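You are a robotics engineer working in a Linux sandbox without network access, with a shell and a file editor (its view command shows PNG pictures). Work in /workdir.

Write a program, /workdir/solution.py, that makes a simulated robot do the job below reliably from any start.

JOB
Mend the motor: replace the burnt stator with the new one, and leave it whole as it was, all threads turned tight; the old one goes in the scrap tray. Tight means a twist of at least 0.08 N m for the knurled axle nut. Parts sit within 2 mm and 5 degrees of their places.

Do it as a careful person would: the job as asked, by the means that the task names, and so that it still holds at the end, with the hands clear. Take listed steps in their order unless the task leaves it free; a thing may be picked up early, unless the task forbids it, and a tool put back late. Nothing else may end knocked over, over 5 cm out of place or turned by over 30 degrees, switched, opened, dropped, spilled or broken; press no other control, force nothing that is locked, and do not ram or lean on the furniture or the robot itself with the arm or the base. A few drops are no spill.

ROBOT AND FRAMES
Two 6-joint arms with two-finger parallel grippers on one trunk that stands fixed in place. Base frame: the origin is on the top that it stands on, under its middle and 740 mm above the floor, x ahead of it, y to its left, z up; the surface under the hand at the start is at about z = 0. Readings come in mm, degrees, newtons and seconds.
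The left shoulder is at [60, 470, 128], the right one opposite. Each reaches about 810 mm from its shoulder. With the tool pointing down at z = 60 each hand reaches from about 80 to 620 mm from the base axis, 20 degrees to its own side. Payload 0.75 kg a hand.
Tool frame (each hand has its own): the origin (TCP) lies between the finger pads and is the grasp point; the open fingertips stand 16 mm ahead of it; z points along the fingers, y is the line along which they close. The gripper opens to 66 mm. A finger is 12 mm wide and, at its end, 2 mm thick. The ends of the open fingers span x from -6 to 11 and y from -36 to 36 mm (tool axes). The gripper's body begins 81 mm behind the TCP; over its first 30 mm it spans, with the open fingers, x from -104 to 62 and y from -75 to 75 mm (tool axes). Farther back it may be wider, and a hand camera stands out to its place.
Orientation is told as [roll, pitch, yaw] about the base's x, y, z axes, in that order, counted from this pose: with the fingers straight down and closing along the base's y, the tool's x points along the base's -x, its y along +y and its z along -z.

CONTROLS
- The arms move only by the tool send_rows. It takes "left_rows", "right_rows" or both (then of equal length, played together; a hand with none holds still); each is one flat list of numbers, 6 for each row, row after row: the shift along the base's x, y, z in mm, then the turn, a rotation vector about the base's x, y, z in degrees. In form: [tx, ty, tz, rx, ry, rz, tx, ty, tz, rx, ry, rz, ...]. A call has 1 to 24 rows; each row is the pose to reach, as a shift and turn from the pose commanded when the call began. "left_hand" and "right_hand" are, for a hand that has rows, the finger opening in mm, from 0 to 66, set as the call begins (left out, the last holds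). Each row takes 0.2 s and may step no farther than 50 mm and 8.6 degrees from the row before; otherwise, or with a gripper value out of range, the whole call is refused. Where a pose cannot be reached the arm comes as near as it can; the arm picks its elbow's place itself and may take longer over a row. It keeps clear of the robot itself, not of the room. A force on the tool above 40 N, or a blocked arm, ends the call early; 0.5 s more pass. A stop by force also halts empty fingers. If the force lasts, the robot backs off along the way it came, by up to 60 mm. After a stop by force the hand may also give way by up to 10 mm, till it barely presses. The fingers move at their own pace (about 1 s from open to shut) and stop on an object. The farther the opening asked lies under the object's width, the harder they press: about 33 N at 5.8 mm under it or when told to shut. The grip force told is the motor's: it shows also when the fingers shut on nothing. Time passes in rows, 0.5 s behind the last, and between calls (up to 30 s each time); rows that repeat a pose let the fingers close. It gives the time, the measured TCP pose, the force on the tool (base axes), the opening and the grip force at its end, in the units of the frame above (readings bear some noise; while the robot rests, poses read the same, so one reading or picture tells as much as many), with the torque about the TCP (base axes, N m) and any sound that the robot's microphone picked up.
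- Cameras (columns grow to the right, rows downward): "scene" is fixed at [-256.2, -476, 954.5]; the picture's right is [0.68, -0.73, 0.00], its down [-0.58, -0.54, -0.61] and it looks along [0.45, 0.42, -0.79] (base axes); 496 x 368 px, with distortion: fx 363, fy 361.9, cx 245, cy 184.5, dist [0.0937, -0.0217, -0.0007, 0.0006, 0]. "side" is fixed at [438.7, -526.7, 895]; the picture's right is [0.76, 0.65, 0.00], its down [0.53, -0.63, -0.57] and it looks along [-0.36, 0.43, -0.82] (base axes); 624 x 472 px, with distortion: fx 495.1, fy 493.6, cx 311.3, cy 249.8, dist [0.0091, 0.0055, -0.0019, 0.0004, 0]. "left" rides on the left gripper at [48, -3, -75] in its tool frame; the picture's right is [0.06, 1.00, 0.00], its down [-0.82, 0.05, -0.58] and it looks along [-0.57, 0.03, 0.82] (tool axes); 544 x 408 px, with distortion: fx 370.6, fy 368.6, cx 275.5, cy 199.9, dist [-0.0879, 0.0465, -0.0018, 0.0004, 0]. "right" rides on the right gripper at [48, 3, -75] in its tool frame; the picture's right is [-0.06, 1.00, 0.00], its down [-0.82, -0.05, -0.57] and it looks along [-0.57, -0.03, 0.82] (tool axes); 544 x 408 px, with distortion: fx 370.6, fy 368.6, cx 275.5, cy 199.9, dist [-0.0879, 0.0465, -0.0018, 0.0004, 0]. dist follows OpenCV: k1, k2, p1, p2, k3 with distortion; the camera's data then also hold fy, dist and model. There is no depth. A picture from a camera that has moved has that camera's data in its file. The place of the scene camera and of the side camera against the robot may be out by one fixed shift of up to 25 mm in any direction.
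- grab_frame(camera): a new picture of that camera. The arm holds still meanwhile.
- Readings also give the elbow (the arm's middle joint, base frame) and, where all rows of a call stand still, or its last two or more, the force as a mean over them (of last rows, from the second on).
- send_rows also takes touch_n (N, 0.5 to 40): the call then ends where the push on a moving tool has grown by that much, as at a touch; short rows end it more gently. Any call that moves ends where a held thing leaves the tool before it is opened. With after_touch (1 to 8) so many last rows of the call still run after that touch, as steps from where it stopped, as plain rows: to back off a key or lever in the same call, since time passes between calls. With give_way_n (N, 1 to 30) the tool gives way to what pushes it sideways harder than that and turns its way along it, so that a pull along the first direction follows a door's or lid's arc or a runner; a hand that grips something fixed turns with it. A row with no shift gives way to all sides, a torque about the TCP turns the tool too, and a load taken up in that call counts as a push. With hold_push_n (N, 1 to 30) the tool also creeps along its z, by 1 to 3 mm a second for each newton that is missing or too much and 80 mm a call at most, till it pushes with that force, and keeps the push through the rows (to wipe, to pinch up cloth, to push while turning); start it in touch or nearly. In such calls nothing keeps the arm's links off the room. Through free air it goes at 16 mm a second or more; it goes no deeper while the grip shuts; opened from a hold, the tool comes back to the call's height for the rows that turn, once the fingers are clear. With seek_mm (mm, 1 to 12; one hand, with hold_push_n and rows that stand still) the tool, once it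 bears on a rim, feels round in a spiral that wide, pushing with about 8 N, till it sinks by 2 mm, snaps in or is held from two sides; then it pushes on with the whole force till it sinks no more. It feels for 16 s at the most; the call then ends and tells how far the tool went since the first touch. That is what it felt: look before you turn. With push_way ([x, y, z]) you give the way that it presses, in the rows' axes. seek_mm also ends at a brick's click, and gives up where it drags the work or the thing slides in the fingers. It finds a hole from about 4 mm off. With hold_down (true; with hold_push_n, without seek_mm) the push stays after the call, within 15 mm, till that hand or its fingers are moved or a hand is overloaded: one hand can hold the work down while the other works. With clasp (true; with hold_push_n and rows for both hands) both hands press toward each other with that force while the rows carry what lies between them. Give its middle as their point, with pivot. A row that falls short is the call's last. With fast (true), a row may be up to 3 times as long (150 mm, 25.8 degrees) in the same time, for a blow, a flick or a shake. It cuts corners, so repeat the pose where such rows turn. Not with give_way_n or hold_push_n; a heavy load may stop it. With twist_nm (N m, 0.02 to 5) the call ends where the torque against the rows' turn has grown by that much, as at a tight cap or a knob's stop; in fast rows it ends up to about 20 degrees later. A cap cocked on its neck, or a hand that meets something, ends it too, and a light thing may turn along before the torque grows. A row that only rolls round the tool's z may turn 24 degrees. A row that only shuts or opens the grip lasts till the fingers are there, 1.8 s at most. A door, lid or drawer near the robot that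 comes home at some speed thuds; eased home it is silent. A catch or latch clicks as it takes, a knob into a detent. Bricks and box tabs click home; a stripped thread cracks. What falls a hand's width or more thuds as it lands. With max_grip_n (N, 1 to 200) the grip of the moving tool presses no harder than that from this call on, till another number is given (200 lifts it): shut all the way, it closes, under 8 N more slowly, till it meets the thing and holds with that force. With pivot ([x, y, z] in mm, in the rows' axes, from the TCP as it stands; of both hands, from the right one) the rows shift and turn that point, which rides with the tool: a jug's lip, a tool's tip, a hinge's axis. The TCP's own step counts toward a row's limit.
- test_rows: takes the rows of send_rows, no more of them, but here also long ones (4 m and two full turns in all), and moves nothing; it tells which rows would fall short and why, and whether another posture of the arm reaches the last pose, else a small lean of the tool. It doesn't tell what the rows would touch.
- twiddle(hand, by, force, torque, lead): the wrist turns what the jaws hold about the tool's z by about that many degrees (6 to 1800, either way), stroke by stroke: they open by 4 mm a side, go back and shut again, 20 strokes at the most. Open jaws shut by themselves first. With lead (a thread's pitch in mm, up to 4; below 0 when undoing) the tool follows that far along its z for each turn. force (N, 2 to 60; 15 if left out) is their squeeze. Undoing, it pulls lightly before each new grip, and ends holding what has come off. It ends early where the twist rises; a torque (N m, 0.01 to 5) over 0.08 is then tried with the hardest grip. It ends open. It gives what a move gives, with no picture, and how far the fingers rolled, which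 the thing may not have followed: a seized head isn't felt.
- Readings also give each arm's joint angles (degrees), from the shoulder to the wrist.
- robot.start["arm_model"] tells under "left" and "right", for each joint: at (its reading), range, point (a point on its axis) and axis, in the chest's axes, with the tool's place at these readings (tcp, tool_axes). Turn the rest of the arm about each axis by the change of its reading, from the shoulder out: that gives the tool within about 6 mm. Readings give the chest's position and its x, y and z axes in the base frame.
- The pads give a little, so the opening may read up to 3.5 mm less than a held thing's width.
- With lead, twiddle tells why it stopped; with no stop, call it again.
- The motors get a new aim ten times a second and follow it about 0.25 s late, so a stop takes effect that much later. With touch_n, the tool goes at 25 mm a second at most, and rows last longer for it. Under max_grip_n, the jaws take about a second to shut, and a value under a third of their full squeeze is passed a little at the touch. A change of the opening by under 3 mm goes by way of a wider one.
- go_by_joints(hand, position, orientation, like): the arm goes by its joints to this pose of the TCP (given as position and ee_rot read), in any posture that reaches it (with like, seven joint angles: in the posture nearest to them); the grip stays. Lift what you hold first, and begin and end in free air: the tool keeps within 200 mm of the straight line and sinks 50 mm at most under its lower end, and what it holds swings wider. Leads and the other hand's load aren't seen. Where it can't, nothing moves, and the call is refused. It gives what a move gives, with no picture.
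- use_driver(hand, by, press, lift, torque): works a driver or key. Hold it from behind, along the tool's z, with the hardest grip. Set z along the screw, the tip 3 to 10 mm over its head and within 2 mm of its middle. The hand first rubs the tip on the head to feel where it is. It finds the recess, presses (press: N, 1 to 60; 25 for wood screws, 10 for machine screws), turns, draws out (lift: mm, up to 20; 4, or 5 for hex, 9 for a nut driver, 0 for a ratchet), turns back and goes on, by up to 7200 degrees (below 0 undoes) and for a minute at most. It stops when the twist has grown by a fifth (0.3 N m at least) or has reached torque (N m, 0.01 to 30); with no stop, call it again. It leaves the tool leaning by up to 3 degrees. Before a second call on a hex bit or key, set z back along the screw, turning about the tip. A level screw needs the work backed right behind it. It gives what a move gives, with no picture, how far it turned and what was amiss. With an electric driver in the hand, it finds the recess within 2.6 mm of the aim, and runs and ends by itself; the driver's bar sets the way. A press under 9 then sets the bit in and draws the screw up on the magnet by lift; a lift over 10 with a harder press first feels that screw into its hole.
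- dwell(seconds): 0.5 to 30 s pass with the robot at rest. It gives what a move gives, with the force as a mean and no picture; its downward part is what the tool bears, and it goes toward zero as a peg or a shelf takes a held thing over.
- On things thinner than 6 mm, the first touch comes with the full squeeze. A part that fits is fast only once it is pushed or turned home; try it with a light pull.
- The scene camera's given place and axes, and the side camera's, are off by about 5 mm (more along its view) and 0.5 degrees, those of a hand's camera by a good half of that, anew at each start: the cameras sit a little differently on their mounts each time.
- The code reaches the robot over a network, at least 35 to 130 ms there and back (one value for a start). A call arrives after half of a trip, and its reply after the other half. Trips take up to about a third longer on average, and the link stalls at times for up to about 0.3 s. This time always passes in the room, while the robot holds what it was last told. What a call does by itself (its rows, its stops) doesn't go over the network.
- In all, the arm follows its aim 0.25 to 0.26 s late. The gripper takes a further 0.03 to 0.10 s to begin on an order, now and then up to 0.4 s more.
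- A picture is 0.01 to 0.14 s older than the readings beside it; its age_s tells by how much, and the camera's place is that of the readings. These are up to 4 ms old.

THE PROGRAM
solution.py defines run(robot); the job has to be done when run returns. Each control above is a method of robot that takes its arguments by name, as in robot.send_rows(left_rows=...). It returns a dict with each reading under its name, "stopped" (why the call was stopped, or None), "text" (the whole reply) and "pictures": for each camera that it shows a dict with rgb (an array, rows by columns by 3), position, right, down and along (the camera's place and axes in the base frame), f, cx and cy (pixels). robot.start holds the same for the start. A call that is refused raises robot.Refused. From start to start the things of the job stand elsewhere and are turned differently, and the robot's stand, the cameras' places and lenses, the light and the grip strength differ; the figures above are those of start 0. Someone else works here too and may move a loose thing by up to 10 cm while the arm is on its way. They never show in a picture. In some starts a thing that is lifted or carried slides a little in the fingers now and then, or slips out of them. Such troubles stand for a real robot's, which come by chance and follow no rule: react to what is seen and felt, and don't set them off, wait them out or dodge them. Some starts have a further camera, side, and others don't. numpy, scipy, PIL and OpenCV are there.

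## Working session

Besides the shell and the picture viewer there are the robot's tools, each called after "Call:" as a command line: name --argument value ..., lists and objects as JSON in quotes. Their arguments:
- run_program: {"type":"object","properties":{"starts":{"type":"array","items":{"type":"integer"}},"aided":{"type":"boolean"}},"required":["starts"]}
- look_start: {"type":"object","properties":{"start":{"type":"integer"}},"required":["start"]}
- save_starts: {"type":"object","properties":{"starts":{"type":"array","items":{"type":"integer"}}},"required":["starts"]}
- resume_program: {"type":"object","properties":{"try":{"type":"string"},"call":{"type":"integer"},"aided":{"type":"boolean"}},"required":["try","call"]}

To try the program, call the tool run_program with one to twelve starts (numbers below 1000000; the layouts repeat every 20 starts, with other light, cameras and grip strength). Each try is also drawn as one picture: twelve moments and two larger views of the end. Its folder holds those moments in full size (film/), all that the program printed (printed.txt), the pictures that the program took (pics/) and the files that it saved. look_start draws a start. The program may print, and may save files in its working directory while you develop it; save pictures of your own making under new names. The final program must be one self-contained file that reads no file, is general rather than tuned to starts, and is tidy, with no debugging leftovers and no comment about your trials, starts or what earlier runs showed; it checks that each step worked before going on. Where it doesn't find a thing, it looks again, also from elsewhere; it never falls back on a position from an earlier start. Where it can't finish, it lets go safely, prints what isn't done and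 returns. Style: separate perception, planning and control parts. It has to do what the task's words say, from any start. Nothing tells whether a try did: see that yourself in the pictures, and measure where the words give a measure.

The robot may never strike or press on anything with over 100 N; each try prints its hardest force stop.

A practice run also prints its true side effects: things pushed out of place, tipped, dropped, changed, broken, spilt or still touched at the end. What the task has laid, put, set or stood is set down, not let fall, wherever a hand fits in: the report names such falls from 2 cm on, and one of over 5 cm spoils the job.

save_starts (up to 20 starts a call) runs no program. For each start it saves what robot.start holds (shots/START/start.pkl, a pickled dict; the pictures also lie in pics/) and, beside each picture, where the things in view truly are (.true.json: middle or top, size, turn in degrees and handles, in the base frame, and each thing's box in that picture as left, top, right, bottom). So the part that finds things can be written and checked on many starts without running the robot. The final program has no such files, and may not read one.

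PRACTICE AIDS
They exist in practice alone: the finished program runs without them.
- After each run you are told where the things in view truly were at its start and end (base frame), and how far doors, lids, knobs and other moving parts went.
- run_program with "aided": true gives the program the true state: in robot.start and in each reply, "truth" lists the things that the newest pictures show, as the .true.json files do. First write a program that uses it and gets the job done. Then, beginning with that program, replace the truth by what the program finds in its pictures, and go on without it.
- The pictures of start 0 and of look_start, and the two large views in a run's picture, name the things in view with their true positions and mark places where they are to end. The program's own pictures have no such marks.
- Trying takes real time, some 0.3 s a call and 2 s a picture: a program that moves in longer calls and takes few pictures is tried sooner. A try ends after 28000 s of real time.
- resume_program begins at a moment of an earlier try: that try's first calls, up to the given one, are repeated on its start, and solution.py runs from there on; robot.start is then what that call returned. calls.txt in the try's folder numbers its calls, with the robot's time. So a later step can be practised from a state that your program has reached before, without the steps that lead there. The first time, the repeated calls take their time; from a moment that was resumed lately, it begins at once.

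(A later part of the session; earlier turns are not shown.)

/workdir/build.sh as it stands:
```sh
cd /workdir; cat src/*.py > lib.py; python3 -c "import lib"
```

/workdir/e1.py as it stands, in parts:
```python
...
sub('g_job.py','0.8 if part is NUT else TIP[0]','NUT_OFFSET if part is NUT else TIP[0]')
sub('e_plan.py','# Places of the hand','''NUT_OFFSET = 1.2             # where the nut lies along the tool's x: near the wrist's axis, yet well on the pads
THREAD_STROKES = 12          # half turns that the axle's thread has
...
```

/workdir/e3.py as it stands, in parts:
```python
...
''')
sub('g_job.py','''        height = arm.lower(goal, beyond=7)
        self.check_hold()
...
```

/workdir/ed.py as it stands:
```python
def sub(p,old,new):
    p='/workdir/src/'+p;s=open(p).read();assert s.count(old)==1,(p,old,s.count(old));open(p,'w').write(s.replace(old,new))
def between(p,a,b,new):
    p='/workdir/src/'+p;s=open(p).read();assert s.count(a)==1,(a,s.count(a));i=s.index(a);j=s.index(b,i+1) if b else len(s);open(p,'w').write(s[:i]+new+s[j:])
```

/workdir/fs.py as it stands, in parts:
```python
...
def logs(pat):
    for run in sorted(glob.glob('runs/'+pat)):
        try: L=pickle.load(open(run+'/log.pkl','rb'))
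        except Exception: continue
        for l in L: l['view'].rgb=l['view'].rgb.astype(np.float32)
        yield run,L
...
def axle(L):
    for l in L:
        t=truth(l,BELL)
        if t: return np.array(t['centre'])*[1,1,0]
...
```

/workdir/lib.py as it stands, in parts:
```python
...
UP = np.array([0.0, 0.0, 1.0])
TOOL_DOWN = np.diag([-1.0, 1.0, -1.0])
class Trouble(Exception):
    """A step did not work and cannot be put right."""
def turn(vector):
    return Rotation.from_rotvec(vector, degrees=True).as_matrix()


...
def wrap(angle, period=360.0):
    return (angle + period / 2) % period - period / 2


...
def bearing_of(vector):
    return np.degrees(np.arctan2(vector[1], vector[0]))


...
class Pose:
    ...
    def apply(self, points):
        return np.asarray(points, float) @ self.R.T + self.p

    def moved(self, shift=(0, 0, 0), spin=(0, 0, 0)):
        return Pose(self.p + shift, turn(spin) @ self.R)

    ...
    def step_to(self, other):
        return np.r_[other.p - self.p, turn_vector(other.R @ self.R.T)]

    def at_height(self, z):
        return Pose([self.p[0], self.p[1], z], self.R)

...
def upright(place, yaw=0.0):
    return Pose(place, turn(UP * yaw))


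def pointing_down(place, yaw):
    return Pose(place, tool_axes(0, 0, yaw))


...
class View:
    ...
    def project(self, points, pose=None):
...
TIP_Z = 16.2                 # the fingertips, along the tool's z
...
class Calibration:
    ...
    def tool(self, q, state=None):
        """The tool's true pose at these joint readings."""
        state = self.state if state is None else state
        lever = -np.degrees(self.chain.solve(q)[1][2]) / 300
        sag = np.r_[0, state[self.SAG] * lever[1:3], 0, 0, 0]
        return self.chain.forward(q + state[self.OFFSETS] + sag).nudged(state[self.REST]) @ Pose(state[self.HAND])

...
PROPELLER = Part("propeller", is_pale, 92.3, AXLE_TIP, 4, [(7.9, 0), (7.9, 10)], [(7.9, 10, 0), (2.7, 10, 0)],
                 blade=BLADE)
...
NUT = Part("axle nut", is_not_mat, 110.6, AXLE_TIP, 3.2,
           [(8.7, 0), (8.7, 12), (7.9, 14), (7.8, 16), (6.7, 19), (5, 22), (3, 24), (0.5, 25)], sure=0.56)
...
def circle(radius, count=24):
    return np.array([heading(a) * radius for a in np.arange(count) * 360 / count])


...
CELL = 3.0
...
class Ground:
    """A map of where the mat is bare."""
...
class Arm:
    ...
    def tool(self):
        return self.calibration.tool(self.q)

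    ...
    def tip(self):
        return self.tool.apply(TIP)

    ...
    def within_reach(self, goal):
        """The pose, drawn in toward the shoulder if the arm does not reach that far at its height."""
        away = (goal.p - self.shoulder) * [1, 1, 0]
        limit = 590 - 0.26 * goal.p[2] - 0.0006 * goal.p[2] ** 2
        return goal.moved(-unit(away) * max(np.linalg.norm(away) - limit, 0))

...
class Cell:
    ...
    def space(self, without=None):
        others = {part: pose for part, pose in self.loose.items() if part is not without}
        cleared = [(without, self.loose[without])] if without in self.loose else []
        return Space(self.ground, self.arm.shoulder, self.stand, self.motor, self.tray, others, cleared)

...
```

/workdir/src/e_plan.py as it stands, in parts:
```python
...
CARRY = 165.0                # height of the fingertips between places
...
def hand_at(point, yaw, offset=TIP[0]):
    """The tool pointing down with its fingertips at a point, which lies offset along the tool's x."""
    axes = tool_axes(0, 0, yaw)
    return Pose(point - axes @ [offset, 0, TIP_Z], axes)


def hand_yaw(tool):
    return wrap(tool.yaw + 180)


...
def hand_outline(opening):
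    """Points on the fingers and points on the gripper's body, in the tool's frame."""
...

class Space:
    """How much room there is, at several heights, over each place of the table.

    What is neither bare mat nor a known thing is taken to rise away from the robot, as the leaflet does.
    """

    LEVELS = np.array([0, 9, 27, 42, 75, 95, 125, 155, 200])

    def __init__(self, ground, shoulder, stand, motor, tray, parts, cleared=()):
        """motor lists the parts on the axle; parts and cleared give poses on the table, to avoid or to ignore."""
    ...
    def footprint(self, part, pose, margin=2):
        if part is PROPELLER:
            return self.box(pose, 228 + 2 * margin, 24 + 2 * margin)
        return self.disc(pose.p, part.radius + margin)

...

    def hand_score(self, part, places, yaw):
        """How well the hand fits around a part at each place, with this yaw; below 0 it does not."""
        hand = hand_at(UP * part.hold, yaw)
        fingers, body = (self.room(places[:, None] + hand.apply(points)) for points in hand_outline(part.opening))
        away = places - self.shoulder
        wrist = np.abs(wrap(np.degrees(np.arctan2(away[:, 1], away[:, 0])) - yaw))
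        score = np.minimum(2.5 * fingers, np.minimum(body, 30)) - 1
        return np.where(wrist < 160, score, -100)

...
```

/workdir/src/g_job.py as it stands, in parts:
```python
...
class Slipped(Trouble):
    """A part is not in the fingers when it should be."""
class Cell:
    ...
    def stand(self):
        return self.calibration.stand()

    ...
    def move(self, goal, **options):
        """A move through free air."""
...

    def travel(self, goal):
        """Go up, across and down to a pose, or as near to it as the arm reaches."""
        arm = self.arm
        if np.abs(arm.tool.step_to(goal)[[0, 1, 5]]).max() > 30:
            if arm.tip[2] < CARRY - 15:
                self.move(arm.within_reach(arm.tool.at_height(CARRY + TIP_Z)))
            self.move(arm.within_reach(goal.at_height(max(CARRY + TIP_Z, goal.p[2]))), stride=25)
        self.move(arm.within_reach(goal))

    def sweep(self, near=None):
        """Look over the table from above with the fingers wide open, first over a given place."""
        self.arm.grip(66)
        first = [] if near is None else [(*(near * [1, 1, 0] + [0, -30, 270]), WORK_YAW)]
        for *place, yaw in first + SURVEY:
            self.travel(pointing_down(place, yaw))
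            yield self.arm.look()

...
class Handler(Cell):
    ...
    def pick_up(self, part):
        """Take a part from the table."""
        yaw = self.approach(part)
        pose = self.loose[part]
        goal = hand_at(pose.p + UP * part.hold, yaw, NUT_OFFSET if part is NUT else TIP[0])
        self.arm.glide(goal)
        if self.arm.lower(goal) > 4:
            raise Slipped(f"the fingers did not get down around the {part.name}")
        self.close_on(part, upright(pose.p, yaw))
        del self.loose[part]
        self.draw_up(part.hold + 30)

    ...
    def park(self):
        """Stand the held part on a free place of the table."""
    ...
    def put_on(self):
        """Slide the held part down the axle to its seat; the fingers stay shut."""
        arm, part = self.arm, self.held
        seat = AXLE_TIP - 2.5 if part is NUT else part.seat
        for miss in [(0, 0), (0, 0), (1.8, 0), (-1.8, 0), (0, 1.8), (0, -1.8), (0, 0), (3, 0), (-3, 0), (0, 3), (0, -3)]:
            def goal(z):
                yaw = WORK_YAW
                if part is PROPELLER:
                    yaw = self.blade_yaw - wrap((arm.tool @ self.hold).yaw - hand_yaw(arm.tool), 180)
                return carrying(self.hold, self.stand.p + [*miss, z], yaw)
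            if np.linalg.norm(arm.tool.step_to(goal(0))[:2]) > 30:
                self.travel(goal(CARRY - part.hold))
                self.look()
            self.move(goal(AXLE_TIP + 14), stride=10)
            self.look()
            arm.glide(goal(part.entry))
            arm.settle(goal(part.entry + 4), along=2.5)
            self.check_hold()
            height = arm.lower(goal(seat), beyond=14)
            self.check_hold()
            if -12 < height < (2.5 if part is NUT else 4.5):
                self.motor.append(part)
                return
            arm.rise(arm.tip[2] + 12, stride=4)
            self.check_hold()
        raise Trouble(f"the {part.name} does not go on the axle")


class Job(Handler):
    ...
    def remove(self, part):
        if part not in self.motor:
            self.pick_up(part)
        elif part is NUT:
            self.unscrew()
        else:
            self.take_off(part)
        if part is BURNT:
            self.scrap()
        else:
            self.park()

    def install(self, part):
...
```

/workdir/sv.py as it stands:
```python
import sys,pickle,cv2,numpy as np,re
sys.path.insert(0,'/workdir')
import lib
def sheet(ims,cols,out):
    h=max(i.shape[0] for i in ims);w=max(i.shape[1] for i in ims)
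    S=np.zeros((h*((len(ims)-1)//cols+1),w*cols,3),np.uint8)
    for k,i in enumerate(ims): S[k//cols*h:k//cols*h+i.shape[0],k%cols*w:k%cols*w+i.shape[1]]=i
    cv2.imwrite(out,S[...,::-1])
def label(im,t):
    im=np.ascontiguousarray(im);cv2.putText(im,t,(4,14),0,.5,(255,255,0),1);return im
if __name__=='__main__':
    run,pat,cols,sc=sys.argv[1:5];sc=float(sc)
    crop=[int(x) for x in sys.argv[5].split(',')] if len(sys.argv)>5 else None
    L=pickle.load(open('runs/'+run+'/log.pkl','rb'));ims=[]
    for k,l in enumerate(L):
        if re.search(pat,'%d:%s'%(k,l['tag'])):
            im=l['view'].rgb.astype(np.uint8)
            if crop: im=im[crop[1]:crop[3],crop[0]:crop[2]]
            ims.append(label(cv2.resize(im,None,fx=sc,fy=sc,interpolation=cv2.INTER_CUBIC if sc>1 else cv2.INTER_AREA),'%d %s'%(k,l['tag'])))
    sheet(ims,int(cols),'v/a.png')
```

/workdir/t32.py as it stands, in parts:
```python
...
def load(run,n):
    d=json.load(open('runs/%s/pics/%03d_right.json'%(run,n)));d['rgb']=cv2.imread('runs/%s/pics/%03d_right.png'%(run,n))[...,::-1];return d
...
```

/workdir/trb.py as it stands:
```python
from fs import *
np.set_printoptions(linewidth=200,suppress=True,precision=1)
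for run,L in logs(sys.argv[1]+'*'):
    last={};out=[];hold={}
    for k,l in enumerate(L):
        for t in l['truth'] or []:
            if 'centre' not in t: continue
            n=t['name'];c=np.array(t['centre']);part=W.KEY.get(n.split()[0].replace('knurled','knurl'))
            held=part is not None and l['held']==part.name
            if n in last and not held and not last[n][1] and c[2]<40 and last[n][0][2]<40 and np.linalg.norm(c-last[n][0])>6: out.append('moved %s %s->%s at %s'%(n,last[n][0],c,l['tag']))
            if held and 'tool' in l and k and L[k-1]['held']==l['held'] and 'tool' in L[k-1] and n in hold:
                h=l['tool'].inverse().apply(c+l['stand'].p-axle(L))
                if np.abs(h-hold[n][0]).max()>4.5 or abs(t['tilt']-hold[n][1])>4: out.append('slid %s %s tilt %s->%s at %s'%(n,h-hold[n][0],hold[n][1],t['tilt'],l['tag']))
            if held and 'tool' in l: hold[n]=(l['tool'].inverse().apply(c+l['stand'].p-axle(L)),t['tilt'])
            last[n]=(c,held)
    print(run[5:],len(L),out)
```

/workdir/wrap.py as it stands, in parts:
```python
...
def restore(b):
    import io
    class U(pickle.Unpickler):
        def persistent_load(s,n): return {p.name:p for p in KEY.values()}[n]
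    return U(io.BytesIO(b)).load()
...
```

View /workdir/runs/028_start78/film.png

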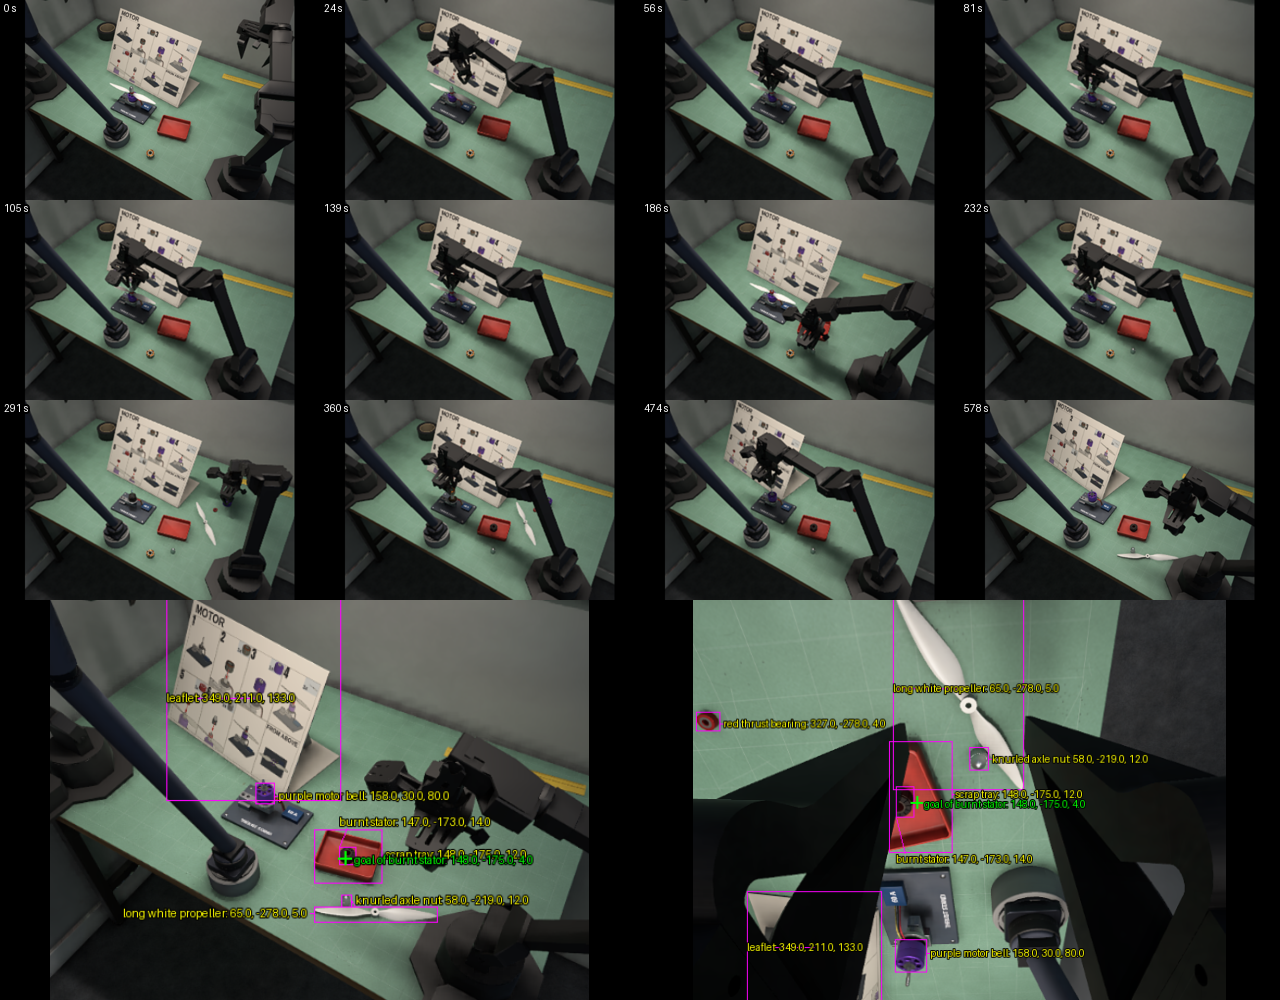

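View /workdir/v/a.png

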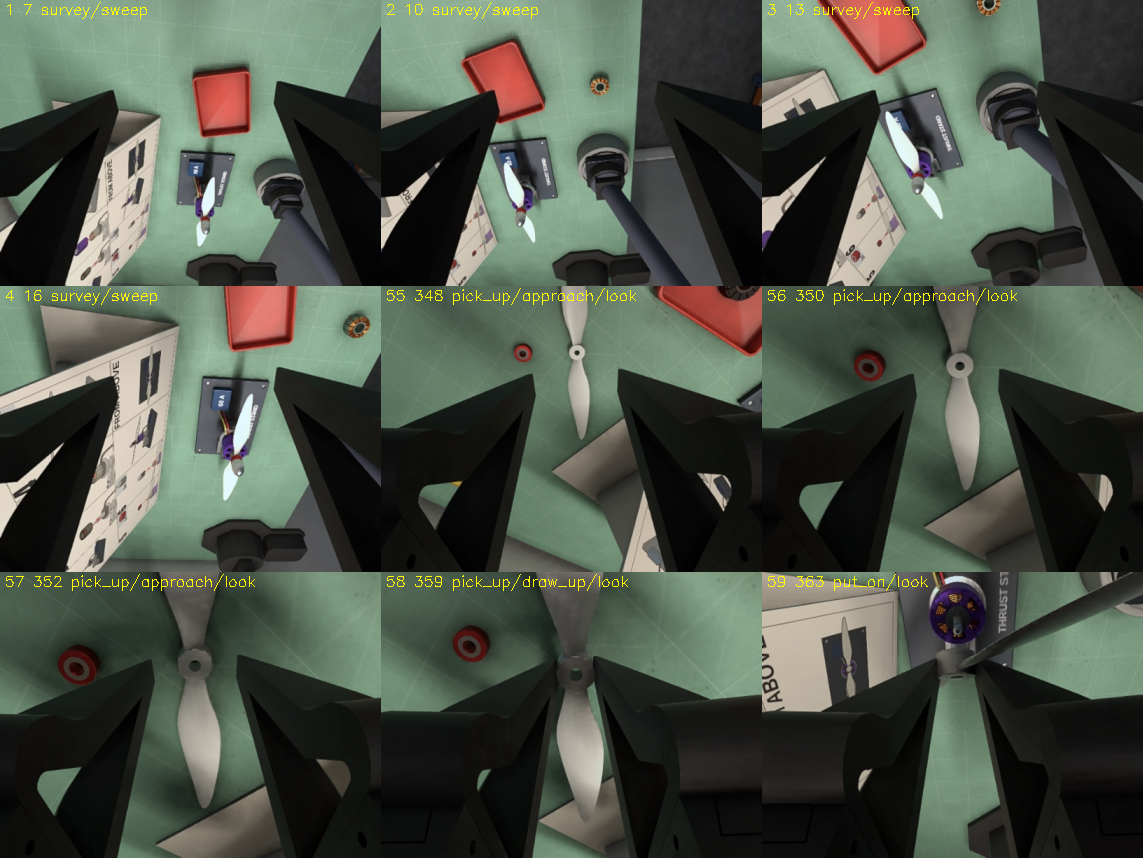

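```bash
cd /workdir && cat > t36.py <<'EOF'
from fs import *
np.set_printoptions(linewidth=200,suppress=True,precision=1)
for run,L in logs('028_start78'):
    ims=[];off=L[12]['stand'].p-axle(L)
    P=upright(np.array([368,66,0])+off,-95)
    for k in (0,1,4):
        v=L[k]['view'];im=np.clip(v.rgb,0,255).astype(np.uint8).copy()
        for y,z,c in [(-96.5,0,(255,0,0)),(96.5,0,(0,0,255)),(0,265,(255,255,0)),(40,265,(0,255,255)),(80,265,(255,0,255))]:
            pts=v.project(P.apply([[x,y,z] for x in np.linspace(-210,210,30)]))
            cv2.polylines(im,[np.round(pts).astype(np.int32)],False,c,1)
            cv2.circle(im,tuple(np.round(pts[-1]).astype(int)),3,c,-1)
        ims.append(im)
    j=W.restore(pickle.load(open(run+'/states.pkl','rb'))[359]);s=j.space()
    im=np.zeros(s.tray.shape+(3,),np.uint8)
    for i,z in enumerate(s.LEVELS): im[s.distance[i]==0]=(40+i*24,40+i*24,40+i*24)
    im=cv2.resize(im[::-1,::-1],None,fx=1.6,fy=1.6,interpolation=cv2.INTER_NEAREST)
    def px(p): c=(np.array(p)[...,:2]-Ground.LOW)/CELL;return np.round(np.c_[300-c[:,1],250-c[:,0]]*1.6).astype(np.int32)
    cv2.polylines(im,[px(P.apply([[-210,-96,0],[210,-96,0],[210,96,0],[-210,96,0]]))],True,(255,0,0))
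    ims.append(im)
    sheet(ims,2,'v/a.png')
EOF
python3 t36.py
```

```text
(no output)
```

View /workdir/v/a.png

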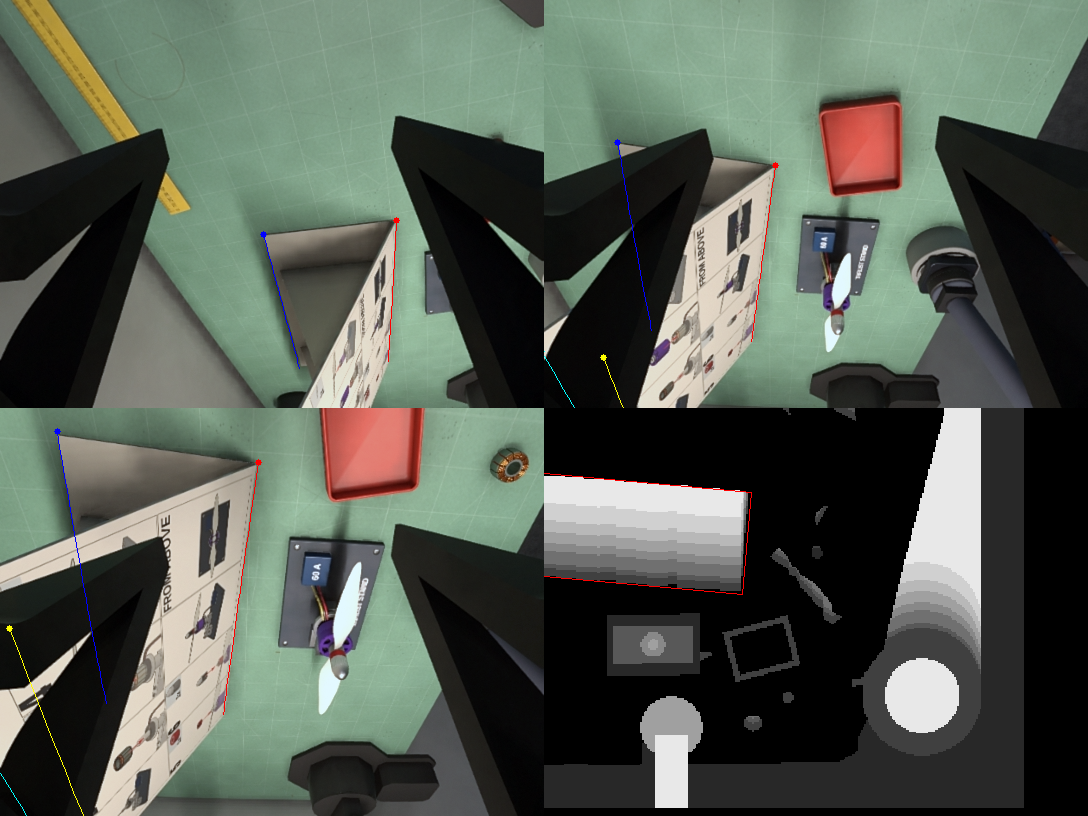

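```bash
cd /workdir && python3 trb.py 028 | cut -c1-420; cat > e.py <<'EOF'
from ed import *
sub('e_plan.py','''class Space:
''','''def moving_outline(opening, part, hold):
    """Points on the hand and on what sticks out of it, in the tool's frame."""
    blades = [hold.apply(np.linspace(-114, 114, 13)[:, None] * [1, 0, 0])] if part is PROPELLER else []
    return np.concatenate(list(hand_outline(opening)) + blades)


class Space:
''')
sub('e_plan.py','''    def hand_score(self''','''    def sidestep(self, tool, outline):
        """A pose near this one, at the same height, where the outline has room to go up."""
        shifts = np.r_[np.zeros((1, 3)), circle(15), circle(30)]
        room = self.room(shifts[:, None] + tool.apply(outline))
        return tool.moved(shifts[np.argmax(np.minimum(room, 30) - 0.2 * np.linalg.norm(shifts, axis=1))])

    def detour(self, start, goal, outline):
        """The poses to pass between two, none or one, that keep an outline clear of things."""
        def told(tool):
            away = bearing_of(tool.p - self.shoulder)
            return np.r_[tool.p, away + wrap(hand_yaw(tool) - away)]

        def cost(a, b):
            steps = a[..., None, :] + (b - a)[..., None, :] * np.linspace(0.04, 0.96, 12)[:, None]
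            axes = turn(steps[..., 3].reshape(-1, 1) * UP) @ TOOL_DOWN
            room = self.room(steps[..., None, :3] + (outline @ axes.transpose(0, 2, 1)).reshape(*steps.shape[:-1], -1, 3))
            length = np.linalg.norm((b - a) * [1, 1, 1, 2], axis=-1)
            return length * (1 + np.mean(np.maximum(40 - room, 0) ** 2, -1) / 30), length

        first, last = told(start), told(goal)
        direct, length = cost(first, last)
        if direct < length + 60:
            return []
        places = self.points[::12, ::12, :2].reshape(-1, 2)
        reach = np.linalg.norm(places - self.shoulder[:2], axis=1)
        places = np.r_[places[(reach > 190) & (reach < 500)], [first[:2], last[:2]]]
        vias = np.array([[*place, max(first[2], last[2]), yaw] for place in places for yaw in (first[3], last[3])])
        costs = cost(first, vias)[0] + cost(vias, last)[0]
        via = vias[costs.argmin()]
        return [pointing_down(via[:3], via[3])] if costs.min() < direct - 60 else []

    def hand_score(self''')
between('g_job.py','    def travel(self, goal):','    def sweep(','''    def travel(self, goal):
        """Go up, across and down to a pose, or as near to it as the arm reaches."""
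        arm = self.arm
        if np.abs(arm.tool.step_to(goal)[[0, 1, 5]]).max() > 30:
            space = self.tray and self.space()
            outline = moving_outline(arm.opening, self.held, self.hold)
            if self.held is PROPELLER and arm.tip[2] < 60:
                self.move(space.sidestep(arm.tool, outline))
            if arm.tip[2] < CARRY - 15:
                self.move(arm.within_reach(arm.tool.at_height(CARRY + TIP_Z)))
            over = arm.within_reach(goal.at_height(max(CARRY + TIP_Z, goal.p[2])))
            for pose in (space.detour(arm.tool, over, outline) if space else []) + [over]:
                self.move(arm.within_reach(pose), stride=25)
        self.move(arm.within_reach(goal))

''')
sub('g_job.py','''(0, 1.8), (0, -1.8), (0, 0), (3, 0), (-3, 0), (0, 3), (0, -3)]:''','''(0, 1.8), (0, -1.8)]:''')
sub('g_job.py','''        raise Trouble(f"the {part.name} does not go on the axle")''','''        self.park()
        raise Slipped(f"the {part.name} does not go on the axle as it is held")''')
sub('g_job.py','(2.5 if part is NUT else 4.5)','(2.5 if part is NUT else 3.5)')
EOF
python3 e.py && sh build.sh && cat > t37.py <<'EOF'
from fs import *
import time
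np.set_printoptions(linewidth=200,suppress=True,precision=0)
for run in sorted(glob.glob('runs/028*')+glob.glob('runs/026_start6[0-5]')):
    S=pickle.load(open(run+'/states.pkl','rb'));out=[]
    for n,b in S.items():
        j=W.restore(b)
        if j.held is None or j.arm.tip[2]>60: continue
        t=time.time();s=j.space();o=moving_outline(j.arm.opening,j.held,j.hold);tool=j.arm.tool
        side=s.sidestep(tool,o) if j.held is PROPELLER else tool
        d=s.detour(side.at_height(181),hand_at(j.stand.p+UP*165,90),o)
        if d or j.held is PROPELLER: out.append('%s %s y%.0f room %.0f side %s via %s %.2fs'%(j.held.name[:5],tool.p[:2],hand_yaw(tool),s.room(tool.apply(o)),(side.p-tool.p)[:2],[np.r_[p.p[:2],hand_yaw(p)] for p in d],time.time()-t))
    print(run[5:],j.stand.p[:2],*out,sep='\n    ')
EOF
python3 t37.py
```

```text
028_start74 79 ['slid knurled axle nut [ 1.3 -5.8 -4. ] tilt 0->0 at 128 park/look', 'slid knurled axle nut [-0.1 -0.9  6.4] tilt 0->3 at 131 park/set_down/look', 'slid red thrust bearing [ 0.9 -7.2 -3.5] tilt 0->1 at 159 park/look', 'slid long white propeller [ 0.6 -4.8 -2.1] tilt 0->0 at 193 park/look']
028_start78 75 ['slid purple motor bell [4.6 4.2 0.7] tilt 0->0 at 204 park/look', 'moved long white propeller [ 245. -269.    5.]->[ 283. -243.    5.] at 345 pick_up/approach/look', 'moved long white propeller [ 283. -243.    5.]->[ 290. -238.    5.] at 348 pick_up/approach/look', 'slid long white propeller [-0.5 -0.4 -1.2] tilt 0->52 at 363 put_on/look', 'slid long white propeller [-4.6  1.3 -0.1] tilt 52->52 at 47
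028_start81 79 []
028_start82 76 []
026_start60
    [103. -21.]
    new s [  62. -272.] y90 room 3 side [0. 0.] via [array([ 102., -156.,   90.])] 0.21s
    prope [221. -14.] y90 room 0 side [30.  0.] via [] 0.04s
026_start61
    [113. -23.]
    new s [  80. -187.] y105 room 3 side [0. 0.] via [array([ 102., -156.,   90.])] 0.19s
    prope [ 100. -302.] y180 room 0 side [0. 0.] via [array([  66., -264.,  180.])] 0.20s
026_start62
    [105.  29.]
    prope [247. -26.] y105 room 0 side [-29.  -8.] via [] 0.04s
026_start63
    [153.  30.]
    prope [  75. -207.] y105 room 3 side [-29.  -8.] via [array([ 102., -156.,   90.])] 0.19s
026_start64
    [151.  31.]
    prope [ 281. -283.] y89 room 0 side [-29.   8.] via [] 0.04s
    thrus [  57. -190.] y105 room 69 side [0. 0.] via [array([ 102., -156.,   90.])] 0.17s
026_start65
    [158.  30.]
    new s [  39. -187.] y90 room 0 side [0. 0.] via [array([ 102., -156.,   90.])] 0.20s
    prope [312. -61.] y90 room 0 side [-29.   8.] via [] 0.04s
028_start74
    [153.  27.]
    prope [ 249. -306.] y84 room 0 side [30.  0.] via [] 0.04s
    thrus [ 375. -324.] y91 room 0 side [0. 0.] via [array([ 318., -300.,   91.])] 0.13s
028_start78
    [155.  34.]
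    new s [   3. -152.] y0 room 8 side [0. 0.] via [array([138., -84.,  90.])] 0.14s
    bell [ 390. -298.] y90 room 0 side [0. 0.] via [array([ 282., -264.,   90.])] 0.14s
    prope [ 293. -229.] y44 room 0 side [-11.  11.] via [array([ 246., -264.,   44.])] 0.18s
028_start81
    [112. -23.]
    new s [  80. -185.] y90 room 0 side [0. 0.] via [array([ 102., -156.,   90.])] 0.13s
    prope [ 194. -296.] y-0 room 0 side [0. 0.] via [] 0.14s
028_start82
    [107.  30.]
    prope [264. -91.] y102 room 3 side [-30.   0.] via [] 0.03s
```

```bash
cd /workdir && cat > e.py <<'EOF'
from ed import *
sub('g_job.py','''        del self.loose[part]
''','''        self.ground.bare |= self.space().footprint(part, self.loose.pop(part), 7)
''')
sub('e_plan.py','direct < length + 60','direct < length + 150')
sub('e_plan.py','direct - 60','direct - 150')
EOF
python3 e.py && sh build.sh && python3 - <<'EOF'
s=open('t37.py').read()
s=s.replace("t=time.time();s=j.space()","j.ground.bare|=j.space().footprint(j.held,(j.arm.tool@j.hold),7);t=time.time();s=j.space()")
open('t37.py','w').write(s)
EOF
python3 t37.py
```

```text
026_start60
    [103. -21.]
    new s [  62. -272.] y90 room 54 side [0. 0.] via [array([ 102., -156.,   90.])] 0.15s
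    prope [221. -14.] y90 room 36 side [0. 0.] via [] 0.03s
026_start61
    [113. -23.]
    new s [  80. -187.] y105 room 74 side [0. 0.] via [array([ 102., -156.,   90.])] 0.14s
    prope [ 100. -302.] y180 room 24 side [14.  4.] via [array([138., -48.,  90.])] 0.15s
026_start62
    [105.  29.]
    prope [247. -26.] y105 room 49 side [0. 0.] via [] 0.04s
026_start63
    [153.  30.]
    prope [  75. -207.] y105 room 50 side [0. 0.] via [array([138., -84.,  90.])] 0.14s
026_start64
    [151.  31.]
    prope [ 281. -283.] y89 room 56 side [0. 0.] via [] 0.03s
    thrus [  57. -190.] y105 room 69 side [0. 0.] via [array([ 102., -156.,   90.])] 0.12s
026_start65
    [158.  30.]
    new s [  39. -187.] y90 room 54 side [0. 0.] via [array([ 102., -156.,   90.])] 0.13s
    prope [312. -61.] y90 room 49 side [0. 0.] via [] 0.04s
028_start74
    [153.  27.]
    prope [ 249. -306.] y84 room 49 side [0. 0.] via [] 0.04s
    thrus [ 375. -324.] y91 room 38 side [0. 0.] via [array([ 318., -300.,   91.])] 0.13s
028_start78
    [155.  34.]
    new s [   3. -152.] y0 room 48 side [0. 0.] via [array([138., -84.,  90.])] 0.17s
    bell [ 390. -298.] y90 room 26 side [0. 0.] via [array([ 282., -264.,   90.])] 0.14s
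    prope [ 293. -229.] y44 room 6 side [-26. -15.] via [] 0.04s
028_start81
    [112. -23.]
    prope [ 194. -296.] y-0 room 52 side [0. 0.] via [] 0.04s
028_start82
    [107.  30.]
    prope [264. -91.] y102 room 53 side [0. 0.] via [] 0.04s
```

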